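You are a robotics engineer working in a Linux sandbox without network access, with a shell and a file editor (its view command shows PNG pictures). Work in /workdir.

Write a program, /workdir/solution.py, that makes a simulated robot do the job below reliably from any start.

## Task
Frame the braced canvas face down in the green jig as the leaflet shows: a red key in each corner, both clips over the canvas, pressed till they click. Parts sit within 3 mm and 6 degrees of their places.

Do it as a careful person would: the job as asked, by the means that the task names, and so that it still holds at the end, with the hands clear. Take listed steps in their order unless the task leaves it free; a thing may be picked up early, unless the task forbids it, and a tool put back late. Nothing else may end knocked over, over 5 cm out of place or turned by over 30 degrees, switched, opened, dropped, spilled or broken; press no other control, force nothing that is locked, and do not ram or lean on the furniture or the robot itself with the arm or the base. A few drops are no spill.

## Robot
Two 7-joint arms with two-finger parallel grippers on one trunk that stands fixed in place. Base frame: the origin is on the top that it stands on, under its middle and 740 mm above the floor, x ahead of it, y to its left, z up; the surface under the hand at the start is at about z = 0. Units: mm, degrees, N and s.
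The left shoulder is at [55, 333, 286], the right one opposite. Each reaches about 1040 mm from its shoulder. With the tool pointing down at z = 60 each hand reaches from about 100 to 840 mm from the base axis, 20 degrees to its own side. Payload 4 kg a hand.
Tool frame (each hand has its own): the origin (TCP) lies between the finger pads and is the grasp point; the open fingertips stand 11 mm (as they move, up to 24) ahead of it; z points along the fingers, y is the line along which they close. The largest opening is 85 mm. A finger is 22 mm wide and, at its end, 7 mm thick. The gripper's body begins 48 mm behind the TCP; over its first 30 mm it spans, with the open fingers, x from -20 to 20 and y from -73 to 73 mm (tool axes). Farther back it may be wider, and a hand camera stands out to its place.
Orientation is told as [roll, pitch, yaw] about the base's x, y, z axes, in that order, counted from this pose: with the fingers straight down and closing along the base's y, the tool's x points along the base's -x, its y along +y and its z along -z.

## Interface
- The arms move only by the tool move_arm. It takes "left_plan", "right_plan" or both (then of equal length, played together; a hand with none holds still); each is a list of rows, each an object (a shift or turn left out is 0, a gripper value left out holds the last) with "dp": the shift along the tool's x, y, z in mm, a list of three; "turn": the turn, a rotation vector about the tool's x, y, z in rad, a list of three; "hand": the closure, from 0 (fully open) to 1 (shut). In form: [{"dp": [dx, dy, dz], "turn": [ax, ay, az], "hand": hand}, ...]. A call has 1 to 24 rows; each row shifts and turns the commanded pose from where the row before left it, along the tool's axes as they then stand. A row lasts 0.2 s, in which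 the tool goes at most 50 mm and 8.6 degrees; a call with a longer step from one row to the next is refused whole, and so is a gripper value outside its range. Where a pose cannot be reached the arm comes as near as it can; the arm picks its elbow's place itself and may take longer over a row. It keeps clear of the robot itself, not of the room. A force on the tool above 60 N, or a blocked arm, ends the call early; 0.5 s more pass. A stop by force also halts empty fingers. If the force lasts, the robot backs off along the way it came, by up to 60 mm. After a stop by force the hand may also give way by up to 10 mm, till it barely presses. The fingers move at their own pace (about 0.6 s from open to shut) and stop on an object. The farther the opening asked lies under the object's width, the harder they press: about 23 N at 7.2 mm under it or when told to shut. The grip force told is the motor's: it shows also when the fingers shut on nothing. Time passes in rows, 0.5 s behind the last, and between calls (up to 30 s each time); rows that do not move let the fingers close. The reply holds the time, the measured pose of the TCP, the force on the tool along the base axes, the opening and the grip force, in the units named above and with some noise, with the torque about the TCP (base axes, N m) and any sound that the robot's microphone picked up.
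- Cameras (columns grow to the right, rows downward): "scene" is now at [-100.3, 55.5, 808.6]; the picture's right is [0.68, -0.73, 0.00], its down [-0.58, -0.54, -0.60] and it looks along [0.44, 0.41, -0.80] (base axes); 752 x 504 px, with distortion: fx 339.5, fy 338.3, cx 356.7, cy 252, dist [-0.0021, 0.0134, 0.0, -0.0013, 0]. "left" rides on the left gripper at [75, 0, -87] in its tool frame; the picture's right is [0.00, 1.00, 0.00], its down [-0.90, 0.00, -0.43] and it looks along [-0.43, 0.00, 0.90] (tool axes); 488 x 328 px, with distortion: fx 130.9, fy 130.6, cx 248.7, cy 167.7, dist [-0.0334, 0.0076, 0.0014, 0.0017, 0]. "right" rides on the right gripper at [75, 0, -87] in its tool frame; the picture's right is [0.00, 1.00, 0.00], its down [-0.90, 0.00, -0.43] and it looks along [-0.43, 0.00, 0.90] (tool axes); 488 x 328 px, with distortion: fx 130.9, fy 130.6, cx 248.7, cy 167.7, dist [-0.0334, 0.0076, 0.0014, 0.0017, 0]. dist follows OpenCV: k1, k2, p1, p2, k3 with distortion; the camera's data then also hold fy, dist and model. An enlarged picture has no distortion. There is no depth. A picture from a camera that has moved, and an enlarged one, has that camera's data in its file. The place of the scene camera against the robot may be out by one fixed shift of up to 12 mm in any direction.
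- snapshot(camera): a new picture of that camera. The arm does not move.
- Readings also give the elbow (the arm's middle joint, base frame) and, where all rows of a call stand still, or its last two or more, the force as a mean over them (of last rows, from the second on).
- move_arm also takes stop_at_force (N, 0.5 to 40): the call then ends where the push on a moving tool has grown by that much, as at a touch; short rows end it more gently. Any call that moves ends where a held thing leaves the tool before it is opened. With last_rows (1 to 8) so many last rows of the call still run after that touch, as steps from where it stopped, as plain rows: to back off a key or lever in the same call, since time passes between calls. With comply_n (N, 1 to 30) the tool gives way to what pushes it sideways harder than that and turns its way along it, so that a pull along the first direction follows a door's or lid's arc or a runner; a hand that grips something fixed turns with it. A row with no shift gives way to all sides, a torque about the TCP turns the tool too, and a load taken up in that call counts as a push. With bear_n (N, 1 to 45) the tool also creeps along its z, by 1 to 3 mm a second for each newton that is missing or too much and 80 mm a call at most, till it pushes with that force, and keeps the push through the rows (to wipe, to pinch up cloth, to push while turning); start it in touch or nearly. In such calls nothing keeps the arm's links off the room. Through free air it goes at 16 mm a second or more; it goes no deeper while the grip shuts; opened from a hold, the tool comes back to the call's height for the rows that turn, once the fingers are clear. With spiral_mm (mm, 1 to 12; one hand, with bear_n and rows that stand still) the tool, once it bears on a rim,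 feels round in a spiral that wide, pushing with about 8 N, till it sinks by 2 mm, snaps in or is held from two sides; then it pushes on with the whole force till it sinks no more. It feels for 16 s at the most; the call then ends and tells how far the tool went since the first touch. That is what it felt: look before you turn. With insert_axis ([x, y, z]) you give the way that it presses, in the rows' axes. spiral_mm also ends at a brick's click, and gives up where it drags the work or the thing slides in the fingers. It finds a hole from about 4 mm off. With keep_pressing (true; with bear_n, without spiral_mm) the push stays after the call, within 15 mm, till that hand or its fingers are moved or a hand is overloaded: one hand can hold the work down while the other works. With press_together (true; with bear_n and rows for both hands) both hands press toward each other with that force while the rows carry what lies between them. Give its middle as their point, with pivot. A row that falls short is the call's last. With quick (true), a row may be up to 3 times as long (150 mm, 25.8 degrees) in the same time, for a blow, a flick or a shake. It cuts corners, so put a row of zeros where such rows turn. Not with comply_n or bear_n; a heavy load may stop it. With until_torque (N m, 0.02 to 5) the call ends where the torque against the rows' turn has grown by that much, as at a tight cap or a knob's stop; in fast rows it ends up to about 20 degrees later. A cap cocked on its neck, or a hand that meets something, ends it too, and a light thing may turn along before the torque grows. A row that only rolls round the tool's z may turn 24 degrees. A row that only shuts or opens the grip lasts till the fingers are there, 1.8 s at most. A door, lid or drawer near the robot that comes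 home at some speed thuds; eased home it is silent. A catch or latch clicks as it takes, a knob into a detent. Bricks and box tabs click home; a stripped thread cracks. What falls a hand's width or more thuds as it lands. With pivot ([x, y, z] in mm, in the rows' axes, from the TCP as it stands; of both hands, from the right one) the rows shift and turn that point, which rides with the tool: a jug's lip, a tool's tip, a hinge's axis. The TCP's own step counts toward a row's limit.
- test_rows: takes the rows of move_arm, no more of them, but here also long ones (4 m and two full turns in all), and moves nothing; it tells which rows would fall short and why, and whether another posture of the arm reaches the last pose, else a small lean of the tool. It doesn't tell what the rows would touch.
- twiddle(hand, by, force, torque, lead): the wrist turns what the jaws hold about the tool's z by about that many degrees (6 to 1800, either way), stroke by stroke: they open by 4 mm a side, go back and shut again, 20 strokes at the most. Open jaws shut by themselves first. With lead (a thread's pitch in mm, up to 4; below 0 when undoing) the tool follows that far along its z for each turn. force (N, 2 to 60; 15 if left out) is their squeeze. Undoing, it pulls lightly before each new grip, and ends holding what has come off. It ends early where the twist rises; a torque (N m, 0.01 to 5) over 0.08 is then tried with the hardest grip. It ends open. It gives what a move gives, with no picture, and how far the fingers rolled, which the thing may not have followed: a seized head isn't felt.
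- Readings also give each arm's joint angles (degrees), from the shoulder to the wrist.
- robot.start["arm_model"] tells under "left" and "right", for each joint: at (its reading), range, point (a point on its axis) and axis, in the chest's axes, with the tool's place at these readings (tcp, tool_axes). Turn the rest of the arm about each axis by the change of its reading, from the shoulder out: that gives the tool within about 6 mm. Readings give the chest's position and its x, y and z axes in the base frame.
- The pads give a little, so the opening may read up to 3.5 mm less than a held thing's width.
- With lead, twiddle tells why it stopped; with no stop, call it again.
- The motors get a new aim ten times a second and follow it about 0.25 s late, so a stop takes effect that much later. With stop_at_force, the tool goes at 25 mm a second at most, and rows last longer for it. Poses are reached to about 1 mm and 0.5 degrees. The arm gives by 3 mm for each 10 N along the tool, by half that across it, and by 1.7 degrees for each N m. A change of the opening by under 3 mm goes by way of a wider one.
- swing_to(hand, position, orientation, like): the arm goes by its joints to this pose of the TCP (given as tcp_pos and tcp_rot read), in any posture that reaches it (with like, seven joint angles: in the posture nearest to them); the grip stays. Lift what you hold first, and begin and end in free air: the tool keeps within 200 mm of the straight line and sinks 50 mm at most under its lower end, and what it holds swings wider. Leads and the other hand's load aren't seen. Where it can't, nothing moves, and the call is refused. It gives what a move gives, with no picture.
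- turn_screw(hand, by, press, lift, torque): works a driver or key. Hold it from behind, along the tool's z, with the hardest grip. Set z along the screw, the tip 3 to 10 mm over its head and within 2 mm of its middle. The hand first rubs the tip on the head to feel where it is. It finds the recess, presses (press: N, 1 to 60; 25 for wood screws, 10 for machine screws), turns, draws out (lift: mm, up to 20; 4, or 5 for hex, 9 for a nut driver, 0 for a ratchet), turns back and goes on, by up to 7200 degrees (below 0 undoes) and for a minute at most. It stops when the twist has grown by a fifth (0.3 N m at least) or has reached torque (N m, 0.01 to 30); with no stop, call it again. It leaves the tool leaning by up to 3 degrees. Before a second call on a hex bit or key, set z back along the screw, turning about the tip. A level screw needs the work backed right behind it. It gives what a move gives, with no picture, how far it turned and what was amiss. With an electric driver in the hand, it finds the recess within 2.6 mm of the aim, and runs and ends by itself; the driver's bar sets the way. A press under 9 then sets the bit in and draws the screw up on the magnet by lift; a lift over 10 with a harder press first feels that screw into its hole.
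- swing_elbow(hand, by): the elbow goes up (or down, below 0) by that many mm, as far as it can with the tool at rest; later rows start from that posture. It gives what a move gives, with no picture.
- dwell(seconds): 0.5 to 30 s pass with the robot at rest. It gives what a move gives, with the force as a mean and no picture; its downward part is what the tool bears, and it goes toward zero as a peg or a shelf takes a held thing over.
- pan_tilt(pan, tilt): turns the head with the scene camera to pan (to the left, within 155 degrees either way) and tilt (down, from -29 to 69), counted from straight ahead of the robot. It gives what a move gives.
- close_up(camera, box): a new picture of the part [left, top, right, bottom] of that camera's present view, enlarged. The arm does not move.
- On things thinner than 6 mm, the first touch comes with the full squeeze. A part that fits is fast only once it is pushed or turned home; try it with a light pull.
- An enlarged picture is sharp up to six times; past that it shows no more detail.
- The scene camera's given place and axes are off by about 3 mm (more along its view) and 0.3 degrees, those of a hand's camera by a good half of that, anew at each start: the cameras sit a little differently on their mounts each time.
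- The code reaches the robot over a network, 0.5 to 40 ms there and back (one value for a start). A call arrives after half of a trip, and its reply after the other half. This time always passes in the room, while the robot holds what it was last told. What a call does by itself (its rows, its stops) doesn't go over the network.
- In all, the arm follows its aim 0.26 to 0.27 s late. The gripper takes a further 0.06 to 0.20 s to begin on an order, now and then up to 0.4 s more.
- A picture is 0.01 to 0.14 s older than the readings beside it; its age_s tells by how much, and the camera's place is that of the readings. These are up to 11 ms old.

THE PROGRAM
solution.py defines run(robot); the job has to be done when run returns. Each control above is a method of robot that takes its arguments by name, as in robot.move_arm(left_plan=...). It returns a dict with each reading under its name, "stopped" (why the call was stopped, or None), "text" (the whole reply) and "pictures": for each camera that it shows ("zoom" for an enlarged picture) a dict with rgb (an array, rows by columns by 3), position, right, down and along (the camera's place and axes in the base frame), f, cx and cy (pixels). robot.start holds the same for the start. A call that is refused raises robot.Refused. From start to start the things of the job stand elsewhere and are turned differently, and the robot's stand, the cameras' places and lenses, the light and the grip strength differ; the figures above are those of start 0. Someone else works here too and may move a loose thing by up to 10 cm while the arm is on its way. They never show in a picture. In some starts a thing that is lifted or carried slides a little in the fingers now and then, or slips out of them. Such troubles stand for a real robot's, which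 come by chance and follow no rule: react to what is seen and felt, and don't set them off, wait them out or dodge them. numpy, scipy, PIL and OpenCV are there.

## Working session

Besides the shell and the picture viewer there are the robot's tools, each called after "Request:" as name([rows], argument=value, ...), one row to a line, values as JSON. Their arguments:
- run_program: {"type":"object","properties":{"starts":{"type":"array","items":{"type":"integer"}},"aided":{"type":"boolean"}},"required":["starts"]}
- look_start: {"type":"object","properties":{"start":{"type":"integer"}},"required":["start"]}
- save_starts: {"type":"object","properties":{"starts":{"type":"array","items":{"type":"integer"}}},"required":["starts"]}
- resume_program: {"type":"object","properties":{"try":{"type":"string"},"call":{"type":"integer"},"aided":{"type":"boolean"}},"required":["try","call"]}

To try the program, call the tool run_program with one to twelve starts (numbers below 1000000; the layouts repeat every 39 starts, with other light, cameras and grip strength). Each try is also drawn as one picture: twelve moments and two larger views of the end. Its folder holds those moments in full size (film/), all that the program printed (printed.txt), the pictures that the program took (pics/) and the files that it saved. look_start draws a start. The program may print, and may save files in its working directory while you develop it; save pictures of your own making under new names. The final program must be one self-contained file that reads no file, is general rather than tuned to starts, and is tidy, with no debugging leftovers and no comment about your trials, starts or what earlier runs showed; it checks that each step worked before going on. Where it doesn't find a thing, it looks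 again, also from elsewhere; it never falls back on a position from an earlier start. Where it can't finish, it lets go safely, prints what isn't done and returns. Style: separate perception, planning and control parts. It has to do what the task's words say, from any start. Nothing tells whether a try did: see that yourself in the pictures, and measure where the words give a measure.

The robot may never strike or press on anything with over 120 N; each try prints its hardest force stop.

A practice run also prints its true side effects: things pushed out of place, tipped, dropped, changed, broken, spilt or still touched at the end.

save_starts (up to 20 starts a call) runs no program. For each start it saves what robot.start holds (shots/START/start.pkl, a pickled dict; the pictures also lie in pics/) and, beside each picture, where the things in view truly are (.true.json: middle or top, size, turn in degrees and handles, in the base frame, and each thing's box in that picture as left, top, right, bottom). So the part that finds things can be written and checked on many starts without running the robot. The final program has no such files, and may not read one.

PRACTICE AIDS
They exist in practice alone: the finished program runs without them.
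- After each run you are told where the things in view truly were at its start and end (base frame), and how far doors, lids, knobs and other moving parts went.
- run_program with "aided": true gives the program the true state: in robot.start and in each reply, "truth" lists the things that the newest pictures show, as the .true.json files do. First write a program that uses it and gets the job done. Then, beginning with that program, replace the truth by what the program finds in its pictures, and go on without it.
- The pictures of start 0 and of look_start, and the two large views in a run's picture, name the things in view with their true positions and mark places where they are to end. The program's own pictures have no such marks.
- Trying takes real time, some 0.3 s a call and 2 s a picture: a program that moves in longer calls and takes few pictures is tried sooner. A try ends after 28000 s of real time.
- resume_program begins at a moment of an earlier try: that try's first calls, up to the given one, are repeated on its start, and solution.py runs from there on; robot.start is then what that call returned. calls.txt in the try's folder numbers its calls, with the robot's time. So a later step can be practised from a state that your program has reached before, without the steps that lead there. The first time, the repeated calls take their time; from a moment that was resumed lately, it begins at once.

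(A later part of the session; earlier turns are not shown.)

```bash
cd /workdir && sed -n 148,172p src/10_models.py && cat src/30_search.py src/35_world.py src/40_recognition.py src/50_kinematics.py
```

```text
    """For each kind of part, in the order of the leaflet, its places in the jig."""
    x, y = np.subtract(FRAME_HALF, MOULDING_WIDTH / 2)
    key_x, key_y = np.subtract(FRAME_HALF, POCKET_ALONG / 2 ** 0.5)
    long_ones = [flat(0, -y, BOARD_TOP), flat(0, y, BOARD_TOP, np.pi)]
    return {"long moulding": long_ones,
            "short moulding": [flat(s * x, 0, BOARD_TOP, s * np.pi / 2) for s in (-1, 1)],
            "key": [flat(sx * key_x, sy * key_y, FRAME_TOP - POCKET_DEPTH, -sx * sy * np.pi / 4)
                    for sx, sy in QUADRANTS],
            "canvas": [flat(0, 0, BOARD_TOP + LIP_HEIGHT)],
            "clip": [pose @ flat(0, PIN_Y, MOULDING_HEIGHT) for pose in long_ones]}


PLACES = frame_places()
CARRIERS = {"key": 2, "canvas": 4, "clip": 1}       # on how many mouldings a part rests

# The gripper, in the tool frame.
FULL_OPENING = 85.3
PAD_HALF_WIDTH, PAD_THICKNESS, PAD_LENGTH = 11.0, 7.0, 38.0


def fingertip(opening):
    """How far the fingertips stand ahead of the TCP; they ride on a parallel linkage."""
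    return np.sqrt(57.15 ** 2 - (opening / 2 - 4.9) ** 2) - 32.9




# ======================================================================================
# Perception, part 2: searching the table from above
# ======================================================================================

class Chart:
    """A grid over a level area, onto which views are laid."""

    def __init__(self, frame, low, high, cell):
        self.frame, self.cell = frame @ flat(*low), cell
        self.size = np.ceil(np.subtract(high, low) / cell).astype(int)

    def points(self, cells, z):
        return apply(self.frame, at_height(np.asarray(cells) * self.cell, z))

    def laid(self, view, image, z):
        """The image of a view as seen from above at height z, and how much each cell of it counts."""
        to_camera = inverse(view.pose) @ self.frame @ flat(0, 0, z) @ np.diag([self.cell, self.cell, 1, 1])
        lens = np.array([(view.focal[0], 0, view.centre[0]), (0, view.focal[1], view.centre[1]), (0, 0, 1)])
        coarse = np.maximum(self.size // 6, 2)
        axes = [(np.arange(n) + 0.5) * size / n - 0.5 for n, size in zip(coarse, self.size)]
        points = self.points(np.stack(np.meshgrid(*axes), -1).reshape(-1, 2), z)
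        seen = view.sees(points, border=3)
        if not seen.any():
            return None, None
        detail = self.cell * view.focal[0] / norm(points - view.eye)
        blur = 0.4 * np.median(detail[seen])
        image = cv2.warpPerspective(cv2.GaussianBlur(image, (0, 0), blur), lens @ to_camera[:3, [0, 1, 3]],
                                    tuple(self.size), flags=cv2.INTER_LINEAR | cv2.WARP_INVERSE_MAP,
                                    borderMode=cv2.BORDER_REPLICATE)
        weight = (seen * np.minimum(detail, 1) ** 2).reshape(coarse[::-1]).astype(np.float32)
        return image.reshape(*self.size[::-1], -1), cv2.resize(weight, tuple(self.size))

    def edges(self, views, cue, z, blur):
        """The edge field of all views together, as complex numbers."""
        total, weights = np.zeros((*self.size[::-1], 2), np.float32), np.float32(1e-3)
        for view in views:
            image, weight = self.laid(view, view.cue(cue), z)
            if image is not None:
                x, y, w, h = cv2.boundingRect((weight > 0).astype(np.uint8))
                part = np.s_[y:y + h, x:x + w]
                total[part] += weight[part][..., None] * edge_field(image[part], blur, weight[part] > 0)
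                weights = weights + weight
        return (total[..., 0] + 1j * total[..., 1]) / weights

    def matches(self, shape, views, count, z=0.0):
        """The level poses, best first, at which the shape's plan agrees with the edges in the views."""
        radius = max(norm(outline).max() for outline, _ in shape.plan)
        padded = [fft.next_fast_len(int(n + radius / self.cell)) for n in self.size[::-1]]
        layers = {}
        for outline, height in shape.plan:
            layers.setdefault(height, []).append(along_outline(outline, self.cell))
        layers = [(fft.fft2(self.edges(views, shape.cue, z + height, 1.2), padded), *np.hstack(parts))
                  for height, parts in layers.items()]
        total = sum(len(places) for _, places, _ in layers)
        best, best_yaw = np.full(padded, -1, np.float32), np.zeros(padded, np.float32)
        for yaw in np.linspace(0, shape.period, int(shape.period * radius / self.cell / 3.5), endpoint=False):
            spectrum = 0
            for edges, places, directions in layers:
                cells, stencil = places * np.exp(1j * yaw) / self.cell, np.zeros(padded, np.complex64)
                np.add.at(stencil, (np.round(cells.imag).astype(int), np.round(cells.real).astype(int)),
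                          -(directions * np.exp(1j * yaw)) ** 2)
                spectrum = spectrum + edges * fft.fft2(stencil).conj()
            score = fft.ifft2(spectrum).real / total
            best_yaw[score > best] = yaw
            best = np.maximum(best, score)
        best = best[:self.size[1], :self.size[0]].copy()
        found = []
        for _ in range(count):
            row, column = np.unravel_index(np.argmax(best), best.shape)
            pose = self.frame @ flat(column * self.cell, row * self.cell, z, best_yaw[row, column])
            found.append((float(best[row, column]), pose))
            cv2.circle(best, (int(column), int(row)), int(16 / self.cell), -1, -1)
        return found


def along_outline(outline, spacing):
    """Places and directions along a closed outline, as complex numbers."""
    ring = np.r_[outline, outline[:1]] @ [1, 1j]
    run = np.r_[0, np.cumsum(np.abs(np.diff(ring)))]
    at = np.arange(spacing / 2, run[-1], spacing)
    sides = np.diff(ring)[np.searchsorted(run, at) - 1]
    return np.array([np.interp(at, run, ring), sides / np.abs(sides)])


# ======================================================================================
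# Perception, part 3: what is known of the table
# ======================================================================================

TABLE_RIGHT = 640.0     # how far to the right of the jig its parts are sought
WALL_DOUBT = 8.0


@dataclass(eq=False)
class Part:
    kind: str
    pose: np.ndarray
    rough: bool = True      # not yet measured from near by
    place: int = None       # which of its kind's places it has been fitted to
    setbacks: int = 0       # how often it was taken in vain

    @property
    def shape(self):
        return SHAPES[self.kind]

    def solids(self):
        return self.shape.solids_at(self.pose)


class World:
    """The jig's frame has x to the right and y toward the leaflet; the walls are square to it."""

    def __init__(self):
        self.jig = self.leaflet = None
        self.left = self.front = self.back = None
        self.right = TABLE_RIGHT
        self.parts = []         # those that lie somewhere
        self.held = None

    def loose(self, kind):
        return [part for part in self.parts if part.kind == kind and part.place is None]

    def fitted(self, *kinds):
        return [part for part in self.parts if part.kind in kinds and part.place is not None]

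    def missing(self, kind):
        return len(PLACES[kind]) - len(self.loose(kind)) - len(self.fitted(kind))

    def complete(self):
        return not any(self.missing(kind) for kind in PLACES)

    def open_places(self, kind):
        return sorted(set(range(len(PLACES[kind]))) - {part.place for part in self.fitted(kind)})

    def nominal(self, kind, place):
        return self.jig @ PLACES[kind][place]

    def carriers(self, kind, place):
        """The mouldings that a part rests on in its place."""
        point = place_of(self.nominal(kind, place))
        mouldings = self.fitted("long moulding", "short moulding")
        return sorted(mouldings, key=lambda part: part.solids()[0].distance(point))[:CARRIERS.get(kind, 0)]

    def seat(self, kind, place):
        """A place, moved along with the mouldings that it is on."""
        pose = self.nominal(kind, place)
        moves = [inverse(pose) @ part.pose @ inverse(self.nominal(part.kind, part.place)) @ pose
                 for part in self.carriers(kind, place)] or [np.eye(4)]
        x, y, yaw = np.mean([(move[0, 3], move[1, 3], yaw_of(move)) for move in moves], 0)
        return pose @ flat(x, y, 0, yaw)

    def things(self, without=None, near=None, within=np.inf):
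        """The solids of the jig and the parts; with `near`, of those about that point."""
        bodies = [(JIG, self.jig)] + [(part.shape, part.pose) for part in self.parts if part is not without]
        solids = [solid for shape, pose in bodies for solid in shape.solids_at(pose)]
        return [solid for solid in solids if near is None or solid.distance(near) < within]

    def has_room(self, shape, pose):
        """Whether a part could lie at the pose, given where the other things are."""
        core = apply(pose, shape.skin * [0.7, 0.5, 0] + 3 * UP)
        return all(body.distance(core).min() > 0 for body in self.things() + self.leaflet_solids())

    def leaflet_solids(self):
        return [] if self.leaflet is None else STANDING_LEAFLET.solids_at(self.leaflet)

    def furniture(self):
        """The walls, the leaflet, and room for other people's work and leaflets on the right."""
        def box(x0, x1, y0, y1, height):
            return Solid(prism(rectangle(x0, x1, y0, y1), -100, height)).moved(self.jig)
        far = 3000
        return self.leaflet_solids() + [box(-far, self.left + WALL_DOUBT, -far, far, far),
                                        box(-far, far, self.back - WALL_DOUBT, far, far),
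                                        box(self.right, far, self.front, self.back, 160),
                                        box(self.right, far, 60, self.back, 280)]

    def height(self):
        """How high the jig and the parts stand."""
        return max([FRAME_TOP] + [part.shape.corners_at(part.pose)[:, 2].max() for part in self.parts])

    def table_points(self, spacing=20.0):
        x, y = np.meshgrid(np.arange(self.left + spacing, TABLE_RIGHT, spacing),
                           np.arange(self.front + spacing, self.back, spacing))
        return apply(self.jig, np.c_[x.ravel(), y.ravel(), np.zeros(x.size)])

    def thickest(self, points, radius):
        """Which of the points make up the largest crowd; those beside the jig count most."""
        weights = np.exp(-norm((apply(inverse(self.jig), points) - (0, -60, 0)) / (550, 240, 1)) ** 2)
        crowd = cdist(points[::3], points) < radius
        return crowd[np.argmax(crowd @ weights)]

    def move_all(self, change):
        """Moves what was seen so far by a level change of pose."""
        self.jig, self.leaflet = change @ self.jig, change @ self.leaflet
        for part in self.parts:
            part.pose = change @ part.pose

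    def table_chart(self, cell):
        return Chart(self.jig, (self.left, self.front), (TABLE_RIGHT, self.back), cell)


# ======================================================================================
# Perception, part 4: finding the room and the parts in pictures
# ======================================================================================

GOOD_FIT = 0.5      # how well a thing's edges have to agree with the pictures
SMALL = 50.0        # the radius below which a part has to be seen enlarged to be sure of it


# The table's borders: direction from the jig, the stretch in which each is sought, and how far along it.
BORDERS = (("left", np.pi, 480, 800, (-350, 300)), ("back", np.pi / 2, 380, 600, (-580, 800)),
           ("front", -np.pi / 2, 200, 700, (-600, 600)))


def guess_jig(view):
    """What looks most like the jig in a wide view of the head camera, its y axis pointing away from the robot."""
    (_, pose), = Chart(np.eye(4), (-100, -700), (900, 900), 4).matches(JIG, [view], 1)
    return pose if pose[:3, 1] @ place_of(pose) > 0 else pose @ flat(0, 0, 0, np.pi)


def find_jig(guess, views):
    fit = locate(JIG, guess, views, 10, 4 * DEG) if views else None
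    return fit.pose if fit and fit.score > GOOD_FIT else None


def find_leaflet(jig, view):
    """The leaflet, which stands behind the jig."""
    fit = locate(STANDING_LEAFLET, jig @ flat(0, 190), [view], 160, 20 * DEG)
    return fit.pose if fit.score > GOOD_FIT else None


def find_border(jig, views, heading, nearest, farthest, along):
    """How far from the jig, in a direction, the table ends at a wall or an edge; None if that is not in sight."""
    chart = Chart(jig @ flat(0, 0, 0, heading - np.pi / 2), (along[0], nearest), (along[1], farthest), 4)
    edges = chart.edges(views, "any", 0, 1.0)
    seen = edges != 0
    strength = (-edges.real * seen).sum(1) / (seen.sum(1) + 20)
    return nearest + 4 * int(strength.argmax()) if strength.max() > 0.15 else None


def candidates(world, kind, views):
    """Poses on the table, the likeliest first, where the views suggest a part that is not known yet."""
    shape = SHAPES[kind]
    matches = world.table_chart(1.5 if shape.radius < SMALL else 3).matches(shape, views, 40)
    poses = [pose for score, pose in matches if score > 0.28]
    return [pose for pose in poses if world.has_room(shape, pose)]


def suggests(kind, pose, views, others):
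    """Whether the views make a closer look at a candidate worth while."""
    fit = refine(SHAPES[kind], pose, views, others, reach=4)
    ends = [detail.score for detail in fit.details(SHAPES[kind]) if len(detail.points) > 20]
    return fit.score > 0.3 and min(ends, default=1) > 0.3 and has_colour(kind, fit.pose, views)


def recognise(kind, pose, views, others=(), reach=8.0, whole=True):
    """The fit of a part near the pose, if the views show its details: all of them, or those that are in sight."""
    shape = SHAPES[kind]
    if not views:
        return None
    fit = locate(shape, pose, views, reach, shape.period / 2 if shape.radius < SMALL else reach / shape.radius, others)
    details = [detail for detail in fit.details(shape) if whole or len(detail.points) > 25]
    return fit if min((detail.score for detail in details), default=0) > GOOD_FIT else None


def colour_at(points, views):
    colours = np.vstack([np.zeros((0, 3))] + [view.colours(points)[view.sees(points)] for view in views])
    return np.median(colours, 0) + 4 if len(colours) else None


def has_colour(kind, pose, views):
    """Whether a small part is of its colour, judged against what lies around it."""
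    shape = SHAPES[kind]
    if shape.cue == "any":
        return True
    body = colour_at(apply(pose, prism(circle(2.5, corners=6), 1, 6)), views)
    ground = colour_at(apply(pose, at_height(circle(shape.radius + 12, corners=16), 0)), views)
    if body is None or ground is None:
        return False
    r, g, b = body / ground
    return r > 1.3 * g if shape.cue == "red" else r < 1.2 * g and g < 0.85


def fit_in_hand(load, tool, views):
    """Where a held part is. It may have slid along the pads and turned about the closing line."""
    shape, pose = load.part.shape, tool @ load.in_tool
    twists = in_axes(tool, ALL_MOVES[[0, 2, 4, 1, 3, 5]])
    slack = (3.0, 2.0, 0.05, 0.4, 0.01, 0.3 if load.part.kind == "clip" else 0.01)
    fit = refine(shape, pose, views, twists=twists, slack=slack, reach=9)
    slid = refine(shape, align(shape, pose, views, 10, 14 * DEG, twists=twists[:3]), views, twists=twists, slack=slack)
    return slid if slid.score > fit.score + 0.08 else fit


# ======================================================================================
# Planning, part 1: the arms' kinematics and bodies
# ======================================================================================

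TOOL_DOWN = np.diag([-1.0, 1.0, -1.0, 1.0])     # fingers straight down, closing along y
TURN_WEIGHT = 300.0                             # mm that count as much as one radian

# Balls that cover an arm: the joint whose frame carries it (7 is the tool), its place, its radius.
ARM_BALLS = np.array(
    [(1, 0, y, z, 50) for y, z in ((-40, 0), (40, 0), (-28, 70), (28, 70))] + [(1, 0, 0, 140, 56)]
    + [(2, 0, 0, z, 52) for z in (0, 70)] + [(2, 0, y, 140, 48) for y in (-22, 22)]
    + [(3, 0, y, 0, 50) for y in (-32, 32)]
    + [(3, 0, 0, 70, 58), (3, 0, 0, 140, 46), (4, 0, 0, 0, 42), (4, 0, 0, 55, 46)]
    + [(5, 0, y, 0, 42) for y in (-22, 22)] + [(5, 0, 0, 55, 48), (6, 0, 0, 0, 42)]
    + [(7, 0, 0, -160, 46), (7, 55, 0, -155, 36), (7, 0, 0, -110, 46), (7, 72, 0, -100, 32)]
    + [(7, 0, y, -62, 36) for y in (-38, 0, 38)], float)
SHOULDER, ELBOW, FOREARM, HAND, PALM = 2, 9, 11, 19, 23     # where these end or begin among the balls
CAMERA_MOUNT = camera_pose({"position": (75, 0, -87), "right": (0, 1, 0),
                            "down": (-0.9024, 0, -0.431), "along": (-0.431, 0, 0.9024)})

# What carries the head: a drum, a plate and a pole; and all that with the head itself.
STAND = Balls.joined([Balls.along((0, 0, 10), (0, 0, 50), 54), Balls.along((18, 0, 95), (-110, 0, 95), 42),
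                      Balls.along((0, 0, 100), (-130, 0, 660), 24)])
MAST = Balls.joined([STAND, Balls([(-145, 0, 780)], 110)])


def tool_pose(position, roll_pitch_yaw):
    """The pose that a reading of the robot tells."""
    return rigid(position, Rotation.from_euler("xyz", roll_pitch_yaw, degrees=True).as_rotvec()) @ TOOL_DOWN


def roll_pitch_yaw(pose):
    return Rotation.from_matrix((pose @ TOOL_DOWN)[:3, :3]).as_euler("xyz", degrees=True).tolist()


def spins(axis, angles):
    """A stack of rotations about y (axis 1) or z (axis 2)."""
    i, j = (2, 0) if axis == 1 else (0, 1)
    turns = np.zeros((len(angles), 3, 3))
    turns[:, axis, axis] = 1
    turns[:, i, i] = turns[:, j, j] = np.cos(angles)
    turns[:, j, i] = np.sin(angles)
    turns[:, i, j] = -turns[:, j, i]
    return turns


class Chain:
    """One arm. With all joints at zero it stands upright, its axes along z and y in turn."""

    def __init__(self, model, chest):
        pose, points, axes = rigid(chest), [], []
        for axis, point, reading in zip(unit(np.array(model["axis"])), np.array(model["point"]), model["at"]):
            points.append(apply(pose, point))
            axes.append(pose[:3, :3] @ axis)
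            pose = pose @ rigid(point, -reading * DEG * axis) @ rigid(-point)
        self.points = np.vstack(points + [apply(pose, model["tcp"])])
        self.signs = np.round(np.sum(axes, 1))
        self.tool_axes = np.round(pose[:3, :3] @ np.transpose(model["tool_axes"]))
        self.low, self.high = np.transpose(model["range"]) * DEG
        self.shoulder = np.r_[self.points[0, :2], self.points[1, 2]]
        self.upper, self.fore, self.hand = np.diff(self.points[[1, 3, 5, 7], 2])

    def frames(self, postures):
        """The poses of the seven joints and of the tool, for each posture."""
        postures = np.atleast_2d(postures) * self.signs
        frames = np.tile(np.eye(4), (len(postures), 8, 1, 1))
        turn, place = np.eye(3), self.points[0]
        for j in range(7):
            turn = turn @ spins(2 - j % 2, postures[:, j])
            frames[:, j, :3, :3], frames[:, j, :3, 3] = turn, place
            place = place + turn @ (self.points[j + 1] - self.points[j])
        frames[:, 7, :3, :3], frames[:, 7, :3, 3] = turn @ self.tool_axes, place
        return frames

    def tools(self, postures):
        return self.frames(postures)[:, 7]

    def settle(self, postures, poses, rounds=4):
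        """The nearest postures that give the tool poses, and how far each one misses."""
        for last in range(rounds, -1, -1):
            frames = self.frames(postures)
            tools = frames[:, 7]
            turn = Rotation.from_matrix(poses[..., :3, :3] @ tools[:, :3, :3].transpose(0, 2, 1))
            miss = np.c_[poses[..., :3, 3] - tools[:, :3, 3], TURN_WEIGHT * turn.as_rotvec()]
            if not last:
                return postures, norm(miss)
            axes = np.stack([frames[:, j, :3, 2 - j % 2] * self.signs[j] for j in range(7)], 1)
            levers = tools[:, None, :3, 3] - frames[:, :7, :3, 3]
            rates = np.concatenate([np.cross(axes, levers), TURN_WEIGHT * axes], 2)
            gain = np.linalg.solve(rates.transpose(0, 2, 1) @ rates + 4 * np.eye(6), miss[..., None])
            postures = postures + (rates @ gain)[..., 0].clip(-0.4, 0.4)

    def within_range(self, postures, margin=2 * DEG):
        return np.all((postures > self.low + margin) & (postures < self.high - margin), -1)

    def postures(self, pose, rolls=np.arange(-75, 76, 15) * DEG):
        """Postures that give the tool pose, for several rolls of the upper arm."""
        wrist = place_of(pose) - self.hand * pose[:3, 2] - self.shoulder
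        cosine = (wrist @ wrist - self.upper ** 2 - self.fore ** 2) / (2 * self.upper * self.fore)
        if not np.cos(self.high[3]) < cosine < 0.995:
            return np.zeros((0, 7))
        out = self.fore * np.sqrt(1 - cosine ** 2)
        rolls = rolls[np.abs(out * np.sin(rolls)) < 0.95 * norm(wrist[:2])]
        aside = out * np.sin(rolls)
        ahead = np.sqrt(wrist[:2] @ wrist[:2] - aside ** 2)
        arm = [np.arctan2(wrist[1], wrist[0]) - np.arctan2(aside, ahead),
               np.arctan2(ahead, wrist[2]) - np.arctan2(out * np.cos(rolls), self.upper + self.fore * cosine),
               rolls, np.full(len(rolls), np.arccos(cosine))]
        forearm = spins(2, arm[0]) @ spins(1, arm[1]) @ spins(2, arm[2]) @ spins(1, arm[3])
        rest = forearm.transpose(0, 2, 1) @ pose[:3, :3] @ self.tool_axes.T
        guesses = np.column_stack(arm + [np.arctan2(rest[:, 1, 2], rest[:, 0, 2]), np.arccos(rest[:, 2, 2].clip(-1, 1)),
                                         np.arctan2(rest[:, 2, 1], -rest[:, 2, 0])])
        postures, miss = self.settle(guesses * self.signs, pose, 3)
        postures = wrap(postures)
        return postures[(miss < 1) & self.within_range(postures)]

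    def balls(self, postures, in_tool=np.zeros((0, 4))):
        """Centres (posture, ball, 3) and radii of the arm's balls and of further ones that the tool carries."""
        table = np.vstack([ARM_BALLS, np.c_[np.full(len(in_tool), 7), in_tool]])
        frames = self.frames(postures)[:, table[:, 0].astype(int)]
        return np.einsum("nbij,bj->nbi", frames[..., :3, :3], table[:, 1:4]) + frames[..., :3, 3], table[:, 4]

    def column(self):
        """The part of the arm that stays in place."""
        return Balls.along(self.shoulder * [1, 1, 0], self.shoulder - [0, 0, 40], 50)

    def body(self, posture, opening=FULL_OPENING, with_hand=True):
        centres, radii = self.balls(posture, finger_balls(opening))
        end = None if with_hand else HAND
        return Balls.joined([Balls(centres[0, :end], radii[:end]), self.column()])


def finger_balls(opening):
    inner = opening / 2
    return np.array([(0, s * y, z, radius) for s in (-1, 1) for y, z, radius in
                     ((inner + 12, -25, 25), (inner + 6, fingertip(opening) - 13, 14))])
```

```bash
cd /workdir && cat src/60_planning.py src/70_control.py
```

```text
# ======================================================================================
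# Planning, part 2: free postures, and routes between them
# ======================================================================================

HOVER = 75.0            # how high over the table a part's underside is carried
LINK_SLACK, HAND_SLACK = 20.0, 6.0


@dataclass
class Load:
    """A part in the fingers."""
    part: Part
    grasp: "Grasp"
    in_tool: np.ndarray     # the part's pose in the tool frame, as last measured
    goal: "Goal"


class Space:
    """The room that one arm has, with its fingers at an opening and with what they hold."""

    def __init__(self, world, chain, other_arm, opening=50.0, load=None):
        self.chain, self.load = chain, load
        self.furniture = world.furniture()
        self.bodies = Balls.joined([MAST, other_arm])
        self.floor = world.height() + 8
        self.in_tool = finger_balls(opening)
        if load:
            points = np.vstack([solid.points(30) for solid in load.part.shape.solids_at(load.in_tool)])
            self.in_tool = np.vstack([self.in_tool, np.c_[points, np.zeros(len(points))]])

    def clearance(self, postures, at_work=False):
        """How much room each posture has to spare; at work, the fingers may go down among the things."""
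        centres, radii = self.chain.balls(postures, self.in_tool)
        room = np.min([body.distance(centres) for body in self.furniture + [self.bodies]], 0)
        room[:, FOREARM:] = np.minimum(room[:, FOREARM:], self.chain.column().distance(centres[:, FOREARM:]))
        upper_arm = norm(centres[:, HAND:, None] - centres[:, None, :ELBOW]) - radii[:ELBOW]
        room[:, HAND:] = np.minimum(room[:, HAND:], upper_arm.min(2))
        room -= np.where(np.arange(len(radii)) < HAND, LINK_SLACK, HAND_SLACK)
        aloft = np.s_[:, :PALM if at_work else None]
        room[aloft] = np.minimum(room[aloft], centres[aloft][..., 2] - self.floor)
        return (room - radii)[:, SHOULDER:].min(1)

    def strain(self, postures, room):
        """A cost for being cramped, near a joint's limit or stretched out."""
        to_limit = np.minimum(postures - self.chain.low, self.chain.high - postures).min(1)
        return (np.maximum(1 - room / 25, 0) + np.maximum(1 - to_limit / (10 * DEG), 0)
                + 2 * np.maximum(1 - postures[:, 3] / (35 * DEG), 0) + 0.4 * np.abs(postures[:, [2, 4]]).max(1))

    def stances(self, pose, lift=0.0):
        """Free postures `lift` above a tool pose, from which the tool can go straight down to it; their costs."""
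        above = self.chain.postures(shifted(pose, lift * UP))
        if not len(above):
            return above, np.zeros(0)
        down, miss = self.chain.settle(above, pose)
        room = np.minimum(self.clearance(above, True), self.clearance(down, True))
        good = (room > 0) & (miss < 1) & self.chain.within_range(down, 3 * DEG)
        return above[good], np.maximum(self.strain(above, room), self.strain(down, room))[good]

    def upright(self, tools):
        """Where the top of the load, or the back of the empty hand, points."""
        return tools[:, :3, :3] @ (self.load.in_tool[:3, 2] if self.load else -UP)

    def passable(self, start, end, gently):
        """Whether the joints can go evenly from one posture to the other; gently is level and low."""
        path = np.linspace(start, end, int(np.abs(end - start).max() / (2.5 * DEG)) + 3)
        tools = self.chain.tools(path)
        places = tools[:, :3, 3]
        chord = places[-1] - places[0]
        share = ((places - places[0]) @ chord / max(chord @ chord, 1)).clip(0, 1)
        heights, lean = places[:, 2], np.arccos(self.upright(tools)[:, 2].clip(-1, 1))
        if norm(places - places[0] - share[:, None] * chord).max() > 160 or heights.min() < min(heights[[0, -1]]) - 35:
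            return False
        if gently and (heights.max() > max(heights[[0, -1]]) + 30 or lean.max() > max(lean[[0, -1]]) + 12 * DEG):
            return False
        room = self.clearance(path)
        leaving = [room[i] + 0.15 * norm(places - places[i]) for i in (0, -1)]
        return np.all(room > np.minimum(np.min(leaving, 0), 0) - 3)

    def waypoints(self, start, end, count, gently, random):
        """Free postures scattered about the way between two others, many of them upright."""
        share, spread = random.uniform(0.05, 0.95, (count, 1)), random.uniform(0, 0.8, (count, 1)) ** 2
        scattered = start + share * (end - start) + spread * random.normal(size=(count, 7))
        tools = self.chain.tools(scattered)
        up = self.upright(tools)
        righting = unit(np.cross(up, UP)) * np.arccos(up[:, 2:].clip(-1, 1))
        tools[:, :3, :3] = Rotation.from_rotvec(righting).as_matrix() @ tools[:, :3, :3]
        heights = self.chain.tools(np.array([start, end]))[:, 2, 3]
        tools[:, 2, 3] = np.interp(share[:, 0], (0, 1), heights) + (20 if gently else 350) * random.uniform(size=count) ** 3
        postures, miss = self.chain.settle(scattered, tools, 6)
        postures = np.vstack([postures[miss < 30], scattered[:0 if gently else count // 2]])
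        return postures[self.chain.within_range(postures, 4 * DEG) & (self.clearance(postures) > 0)]

    def route(self, start, end, random, detour=False):
        """The postures to swing through, the last of them `end`; None if there is no way."""
        for gently, count in ((bool(self.load), 120), (bool(self.load), 300), (False, 300)):
            if not detour and self.passable(start, end, gently):
                return [end]
            nodes = np.vstack([start, end, self.waypoints(start, end, count, gently, random)])
            lengths, free = cdist(nodes, nodes, "chebyshev") + 0.1 * cdist(nodes, nodes) + 0.3, set()
            lengths[0, 1] = lengths[1, 0] = np.inf
            for _ in range(500):
                _, onward = dijkstra(lengths, indices=1, return_predecessors=True)
                if onward[0] < 0:
                    break
                way = [0]
                while way[-1] != 1:
                    way.append(onward[way[-1]])
                for leg in set(zip(way, way[1:])) - free:
                    if self.passable(*nodes[list(leg)], gently):
                        free.add(leg)
                    else:
                        lengths[leg] = lengths[leg[::-1]] = np.inf
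                if free.issuperset(zip(way, way[1:])):
                    return list(nodes[way[1:]])
        return None


def travel(starts, ends):
    """The cost of going from each of some postures to each of some others."""
    return 0.4 * cdist(np.atleast_2d(starts), np.atleast_2d(ends), "chebyshev")


def resting_posture(world, chain, other_chain):
    """Upright, with the hand high up and turned away from the other arm as far as the walls allow."""
    outward = -np.sign(chain.shoulder[1])
    postures = np.array([(outward * swing, -8, 0, 62, 0, 100, 0) for swing in (40, 25, 10, -5, -20, -35, -50)]) * DEG
    room = Space(world, chain, other_chain.column()).clearance(postures)
    return postures[np.argmax(np.minimum(room, 30))]


# ======================================================================================
# Planning, part 3: grasps, transfers and places to look from
# ======================================================================================

@dataclass
class Grip:
    """How a kind of part is taken."""
    low: float          # height of the fingertips over the part's underside
    top: float          # up to where the pads touch it
    ways: list          # (turn of the hand against the part in degrees, width between the pads, cost)
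    offsets: tuple      # along the pads
    sparing: float = 0  # how far over its place the fingers stay, where it sinks in deeper than they can


MOULDING_GRIP = Grip(10.0, MOULDING_HEIGHT, [(yaw, MOULDING_WIDTH, 0) for yaw in (0, 180)], (0, -22, 22, -44, 44))
GRIPS = {"long moulding": MOULDING_GRIP, "short moulding": MOULDING_GRIP,
         "key": Grip(4.8, KEY_HEIGHT, [(yaw, 2 * KEY[0], 0) for yaw in (-90, 90)]
                     + [(yaw, 2 * KEY[1], 2.5) for yaw in (0, 180)], (0,), POCKET_DEPTH),
         "canvas": Grip(5.0, CANVAS_HEIGHT, [(yaw, BRACE_WIDTH, 0) for yaw in (-90, 90)], (0, -15, 15)),
         "clip": Grip(5.5, CLIP_HEIGHT, [(yaw - 90, 2 * CLIP_RADIUS, abs(yaw) / 120)
                                         for yaw in range(-150, 181, 30)], (0,))}
LEANS = (0, 12, -12, 24, -24, 36, -36, 48, 60)      # above 0 the camera is on the upper side
FINGER_MARGIN = 2.5
RELEASE_PLAY = 8.0      # how much wider than the part the fingers open to let go of it


@dataclass(eq=False)
class Grasp:
    tool: np.ndarray    # the tool's pose in the part's frame
    width: float        # of the part between the pads
    opening: float      # on the way down
    cost: float


@dataclass(eq=False)
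class Goal:
    pose: np.ndarray
    place: int = None   # None for a free spot on the table


@dataclass
class Transfer:
    cost: float
    side: str
    part: Part
    grasp: Grasp
    posture: np.ndarray     # hovering over the part
    goal: Goal


def pads_over(turned, opening, low, top):
    """The tool pose whose pads reach down to `low`, with what they cover below `top` about the z axis."""
    x, z = np.meshgrid(np.linspace(-PAD_HALF_WIDTH, PAD_HALF_WIDTH, 23), fingertip(opening) - np.arange(PAD_LENGTH))
    pad = apply(turned, np.c_[x.ravel(), np.zeros(x.size), z.ravel()])
    rise = low - pad[:, 2].min()
    x, y, _ = pad[pad[:, 2] + rise <= top].mean(0)
    return shifted(turned, (-x, -y, rise))


@lru_cache(maxsize=None)
def grasps(kind):
    """All grasps of a kind of part, the best first. The hand leans only about its closing line."""
    grip, found = GRIPS[kind], []
    for (yaw, width, cost), offset, lean in itertools.product(grip.ways, grip.offsets, LEANS):
        heading = flat(0, 0, 0, yaw * DEG)
        tool = pads_over(heading @ TOOL_DOWN @ rigid(turn=(0, lean * DEG, 0)), width, grip.low, grip.top)
        for play, penalty in ((18, 0), (9, 0.5)):
            found.append(Grasp(shifted(tool, offset * heading[:3, 0]), width, width + play,
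                               cost + penalty + (abs(offset) / 25) ** 1.5 + (abs(lean) / 15) ** 1.5))
    return sorted(found, key=lambda grasp: grasp.cost)


@lru_cache(maxsize=None)
def gripper_skin(opening):
    return np.vstack([solid.points(5) for solid in gripper_solids(opening)])


def finger_room(tool, opening, solids):
    """The least distance from the gripper to the solids."""
    points = apply(tool, gripper_skin(opening))
    points = points[points[:, 2] < FRAME_TOP + CLIP_HEIGHT + 10]
    return min([solid.distance(points).min(initial=np.inf) for solid in solids], default=np.inf)


def held_pose(part, grasp, tool):
    """A part's pose in the tool frame once the pads have squared it up and centred it."""
    x, _, z = apply(inverse(tool), place_of(part.pose))
    pose = inverse(grasp.tool)
    pose[[0, 2], 3] = x, z
    return pose


def lift_from(pose):
    return max(HOVER - pose[2, 3], 45.0)


class Planner:
    """Chooses what an arm is to do. While one arm works, the other is at rest."""

    def __init__(self, world, chains):
        self.world, self.chains = world, chains
        self.random = np.random.default_rng(0)

    def other_chain(self, side):
        return next(chain for name, chain in self.chains.items() if name != side)

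    def rest(self, side):
        return resting_posture(self.world, self.chains[side], self.other_chain(side))

    def space(self, side):
        other = self.other_chain(side)
        return Space(self.world, self.chains[side], other.body(resting_posture(self.world, other, self.chains[side])))

    def places(self, kind):
        turns = np.arange(0, 2 * np.pi, SHAPES[kind].period)
        return [Goal(self.world.seat(kind, place) @ flat(0, 0, 0, turn), place)
                for place in self.world.open_places(kind) for turn in turns]

    def fingers_fit(self, part, pose, tool, opening):
        """Whether the open fingers would have room around the part, if it lay at the pose."""
        solids = self.world.things(part, place_of(pose @ tool), 110) + part.shape.solids_at(pose)
        return finger_room(pose @ tool, opening, solids) > FINGER_MARGIN

    def stances(self, space, part, pose, tool, opening, sparing=0.0):
        postures, costs = space.stances(pose @ tool, lift_from(pose))
        fit = len(postures) and self.fingers_fit(part, shifted(pose, sparing * UP), tool, opening)
        return (postures, costs) if fit else (postures[:0], costs[:0])

    def deliveries(self, space, part, grasp, goals):
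        """(goal, postures over it, their costs) for the goals that a part can be brought to in a grasp."""
        options = [(goal, *self.stances(space, part, goal.pose, grasp.tool, grasp.width + RELEASE_PLAY,
                                        0 if goal.place is None else GRIPS[part.kind].sparing)) for goal in goals]
        return [option for option in options if len(option[1])]

    def direct(self, parts, goals, starts, limit=np.inf):
        """The cheapest way to take one of the parts to one of the goals.

        `starts` holds, for each arm that may do it, its posture and the cost of calling on it.
        """
        best, spaces = None, {side: self.space(side) for side in starts}
        for grasp, side in itertools.product(grasps(parts[0].kind), starts) if goals else ():
            if grasp.cost > min(limit, best.grasp.cost + 1.2 if best else np.inf):
                break
            posture, first_cost = starts[side]
            picks = [(part, *self.stances(spaces[side], part, part.pose, grasp.tool, grasp.opening)) for part in parts]
            picks = [pick for pick in picks if len(pick[1])]
            puts = self.deliveries(spaces[side], picks[0][0], grasp, goals) if picks else []
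            for (part, hovers, costs), (goal, overs, put_costs) in itertools.product(picks, puts):
                totals = (first_cost + grasp.cost + part.setbacks + costs + travel(posture, hovers)[0]
                          + (travel(hovers, overs) + put_costs).min(1))
                if best is None or totals.min() < best.cost:
                    best = Transfer(totals.min(), side, part, grasp, hovers[totals.argmin()], goal)
        return best

    def free_spots(self, part):
        """Poses on the table with room around them for the part and the fingers."""
        world = self.world
        bodies = world.things(part) + world.furniture() + self.fixtures()
        spots = itertools.product(np.arange(world.left + 100, world.right - 100, 40),
                                  np.arange(world.front + 80, world.back - 100, 40),
                                  np.arange(0, part.shape.period, np.pi / 4))
        poses = np.array([world.jig @ flat(x, y, 0, yaw) for x, y, yaw in spots])
        fingers = at_height(circle(grasps(part.kind)[0].opening / 2 + 12, corners=8), 0)
        outline = np.vstack([solid.points(25) for solid in part.shape.solids] + [fingers]) * [1, 1, 0] + 5 * UP
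        outlines = outline @ poses[:, :3, :3].transpose(0, 2, 1) + poses[:, None, :3, 3]
        room = np.min([body.distance(outlines).min(1) for body in bodies], 0)
        return poses[(room > 12) & (apply(inverse(world.jig), outlines)[..., 1].min(1) > world.front + 30)]

    def finishers(self, part, places, count=4):
        """The best (grasp, side) in which a part can be set into one of the places."""
        spaces = {side: self.space(side) for side in self.chains}
        return list(itertools.islice(((grasp, side) for grasp, side in itertools.product(grasps(part.kind), spaces)
                                      if self.deliveries(spaces[side], part, grasp, places)), count))

    def staging_goals(self, part, first, finishers, count=8):
        """Free spots in reach of the first arm at which the part can be taken in a finishing grasp."""
        spaces = {side: self.space(side) for side in self.chains}

        def awkwardness(pose):
            sides = {first, finishers[0][1]}
            return (max(abs(norm(pose[:2, 3] - self.chains[side].shoulder[:2]) - 460) for side in sides)
                    + 0.15 * norm(place_of(pose) - place_of(self.world.jig)))
        spots = sorted(self.free_spots(part), key=awkwardness)[:200]
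        good = (Goal(pose) for pose in spots if any(
            len(self.stances(spaces[side], part, pose, grasp.tool, grasp.opening)[0]) for grasp, side in finishers))
        return list(itertools.islice(good, count))

    def transfer(self, kind, starts):
        """What to do next with a kind of part: straight into the jig or, failing that, to a handier spot."""
        parts, places = self.world.loose(kind), self.places(kind)
        finishers = self.finishers(parts[0], places)
        if not finishers:
            return None
        best = self.direct(parts, places, starts, limit=max(4.0, finishers[-1][0].cost + 0.1))
        if best is None:
            options = [self.direct([part], self.staging_goals(part, side, finishers), {side: starts[side]})
                       for part, side in itertools.product(parts, starts)]
            best = min(filter(None, options), key=lambda option: option.cost, default=None)
        return best or self.direct(parts, places, starts)

    def delivery(self, side, load, goals, posture):
        """The nearest of the goals that a held part can be brought to, and the posture over it."""
        options = [(cost, goal, over)
                   for goal, overs, costs in self.deliveries(self.space(side), load.part, load.grasp, goals)
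                   for over, cost in zip(overs, costs + travel(posture, overs)[0])]
        return min(options, key=lambda option: option[0])[1:] if options else None

    def fixtures(self):
        return self.world.leaflet_solids() + [STAND] + [chain.column() for chain in self.chains.values()]

    def lookouts(self, side, points, distance, posture):
        """(cost, posture, yaw) from which a hand's camera looks at the points, the cheapest first."""
        space, fixtures, points, found = self.space(side), self.fixtures(), np.atleast_2d(points), []
        for yaw, lean in itertools.product(np.arange(-180, 180, 30) * DEG, (0, 20, -20, -35)):
            tool = flat(0, 0, 0, yaw) @ TOOL_DOWN @ rigid(turn=(0, lean * DEG, 0))
            tool = shifted(tool, points.mean(0) - apply(tool @ CAMERA_MOUNT, (0, 0, distance)))
            eye = place_of(tool @ CAMERA_MOUNT)
            hidden = np.any([body.hides(points + 5 * UP, eye) for body in fixtures], 0).mean()
            postures, costs = space.stances(tool)
            free = space.clearance(postures) > 0 if len(postures) else []
            if hidden < 0.8 and any(free):
                costs = costs[free] + travel(posture, postures[free])[0] + abs(lean) / 30 + 5 * hidden
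                found.append((costs.min(), postures[free][costs.argmin()], yaw))
        return sorted(found, key=lambda lookout: lookout[0])


# ======================================================================================
# Control, part 1: the arms
# ======================================================================================

ROWS_PER_CALL = 24
ROW_TURN = 7 * DEG


class Blocked(Trouble):
    """The arm met something that it should not have."""


class Refusal(Trouble):
    """The robot would not do a move."""


class Rig:
    """The robot, with its latest readings."""

    def __init__(self, robot):
        self.robot = robot
        self.reading = robot.start
        self.arms = [Arm(self, side) for side in ("left", "right")]

    def call(self, control, **arguments):
        try:
            reply = getattr(self.robot, control)(**arguments)
        except self.robot.Refused as refusal:
            raise Refusal(f"{control} was refused: {refusal}") from None
        if "left_tcp_pos" in reply:
            self.reading = reply
        return reply

    def arm(self, side):
        return next(arm for arm in self.arms if arm.side == side)

    def other(self, arm):
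        return self.arms[arm is self.arms[0]]


class Arm:
    """Moves one arm, and keeps track of the pose that it was last told to hold."""

    def __init__(self, rig, side):
        self.rig, self.side = rig, side
        self.chain = Chain(rig.reading["arm_model"][side], rig.reading["chest position"])
        self.aim = self.pose
        self.load = None
        self.heard_click = False

    def read(self, name):
        return self.rig.reading[f"{self.side}_{name}"]

    @property
    def pose(self):
        return tool_pose(self.read("tcp_pos"), self.read("tcp_rot"))

    @property
    def posture(self):
        return np.array(self.read("joint angles")) * DEG

    @property
    def opening(self):
        return float(np.clip(self.read("grip_width"), 0, FULL_OPENING))

    def body(self, with_hand=True):
        return self.chain.body(self.posture, self.opening, with_hand)

    def holds(self):
        return self.opening > self.load.grasp.width - 6

    def tool_for(self, pose):
        """The tool pose that gives the held part this pose."""
        return pose @ inverse(self.load.in_tool)

    def swing(self, posture, pose=None):
        """Goes by the joints, which also ends more exactly than rows do."""
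        pose = self.chain.tools(posture)[0] if pose is None else pose
        reply = self.rig.call("swing_to", hand=self.side, position=place_of(pose).tolist(),
                              orientation=roll_pitch_yaw(pose), like=(posture / DEG).tolist())
        self.aim = self.pose if reply["stopped"] else pose
        if reply["stopped"]:
            raise Blocked(reply["stopped"])

    def follow(self, route):
        for posture in route:
            self.swing(posture)

    def trim(self, pose):
        """Goes the last few millimetres to a pose as exactly as the arm can."""
        for _ in range(2):
            self.swing(self.chain.settle(self.posture[None], pose)[0][0], pose)
            distance, angle = gap_between(self.pose, pose)
            if distance < 0.6 and angle < 0.3 * DEG:
                break

    def play(self, rows, **options):
        reply = self.rig.call("move_arm", **{f"{self.side}_plan": rows}, **options)
        self.heard_click |= bool(re.search(r"heard:.*(snap|click)", reply["text"]))
        return reply["stopped"]

    def line(self, pose, step=20.0, touch=None, rest=1):
        """Goes straight to the pose, or till it pushes with `touch` newtons; tells whether it touched."""
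        start, change = self.aim, inverse(self.aim) @ pose
        shift, turn = place_of(change), turn_of(change)
        count = int(np.ceil(max(norm(shift) / step, norm(turn) / ROW_TURN, 1)))
        rows = [{"dp": (shift @ rigid(turn=turn * i / count)[:3, :3] / count).tolist(), "turn": (turn / count).tolist()}
                for i in range(count)] + [{}] * rest
        options = {"stop_at_force": touch} if touch else {}
        for first in range(0, len(rows), ROWS_PER_CALL):
            stopped = self.play(rows[first:first + ROWS_PER_CALL], **options)
            if stopped and "as much as was asked" in stopped:
                share = apply(inverse(start), place_of(self.pose)) @ shift / max(shift @ shift, 1e-6)
                self.aim = start @ rigid(share * shift, np.clip(share, 0, 1) * turn)
                return True
            if stopped:
                self.aim = self.pose
                raise Blocked(stopped)
        self.aim = pose
        return False

    def rise(self, by, step=15.0):
        self.line(shifted(self.aim, by * UP), step)

    def open_to(self, width):
        if abs(self.opening - width) > 1.5:
            self.play([{"hand": float(np.clip(1 - width / FULL_OPENING, 0, 1))}])

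    def grip(self):
        self.play([{"hand": 1.0}, {}])
        return self.opening
```

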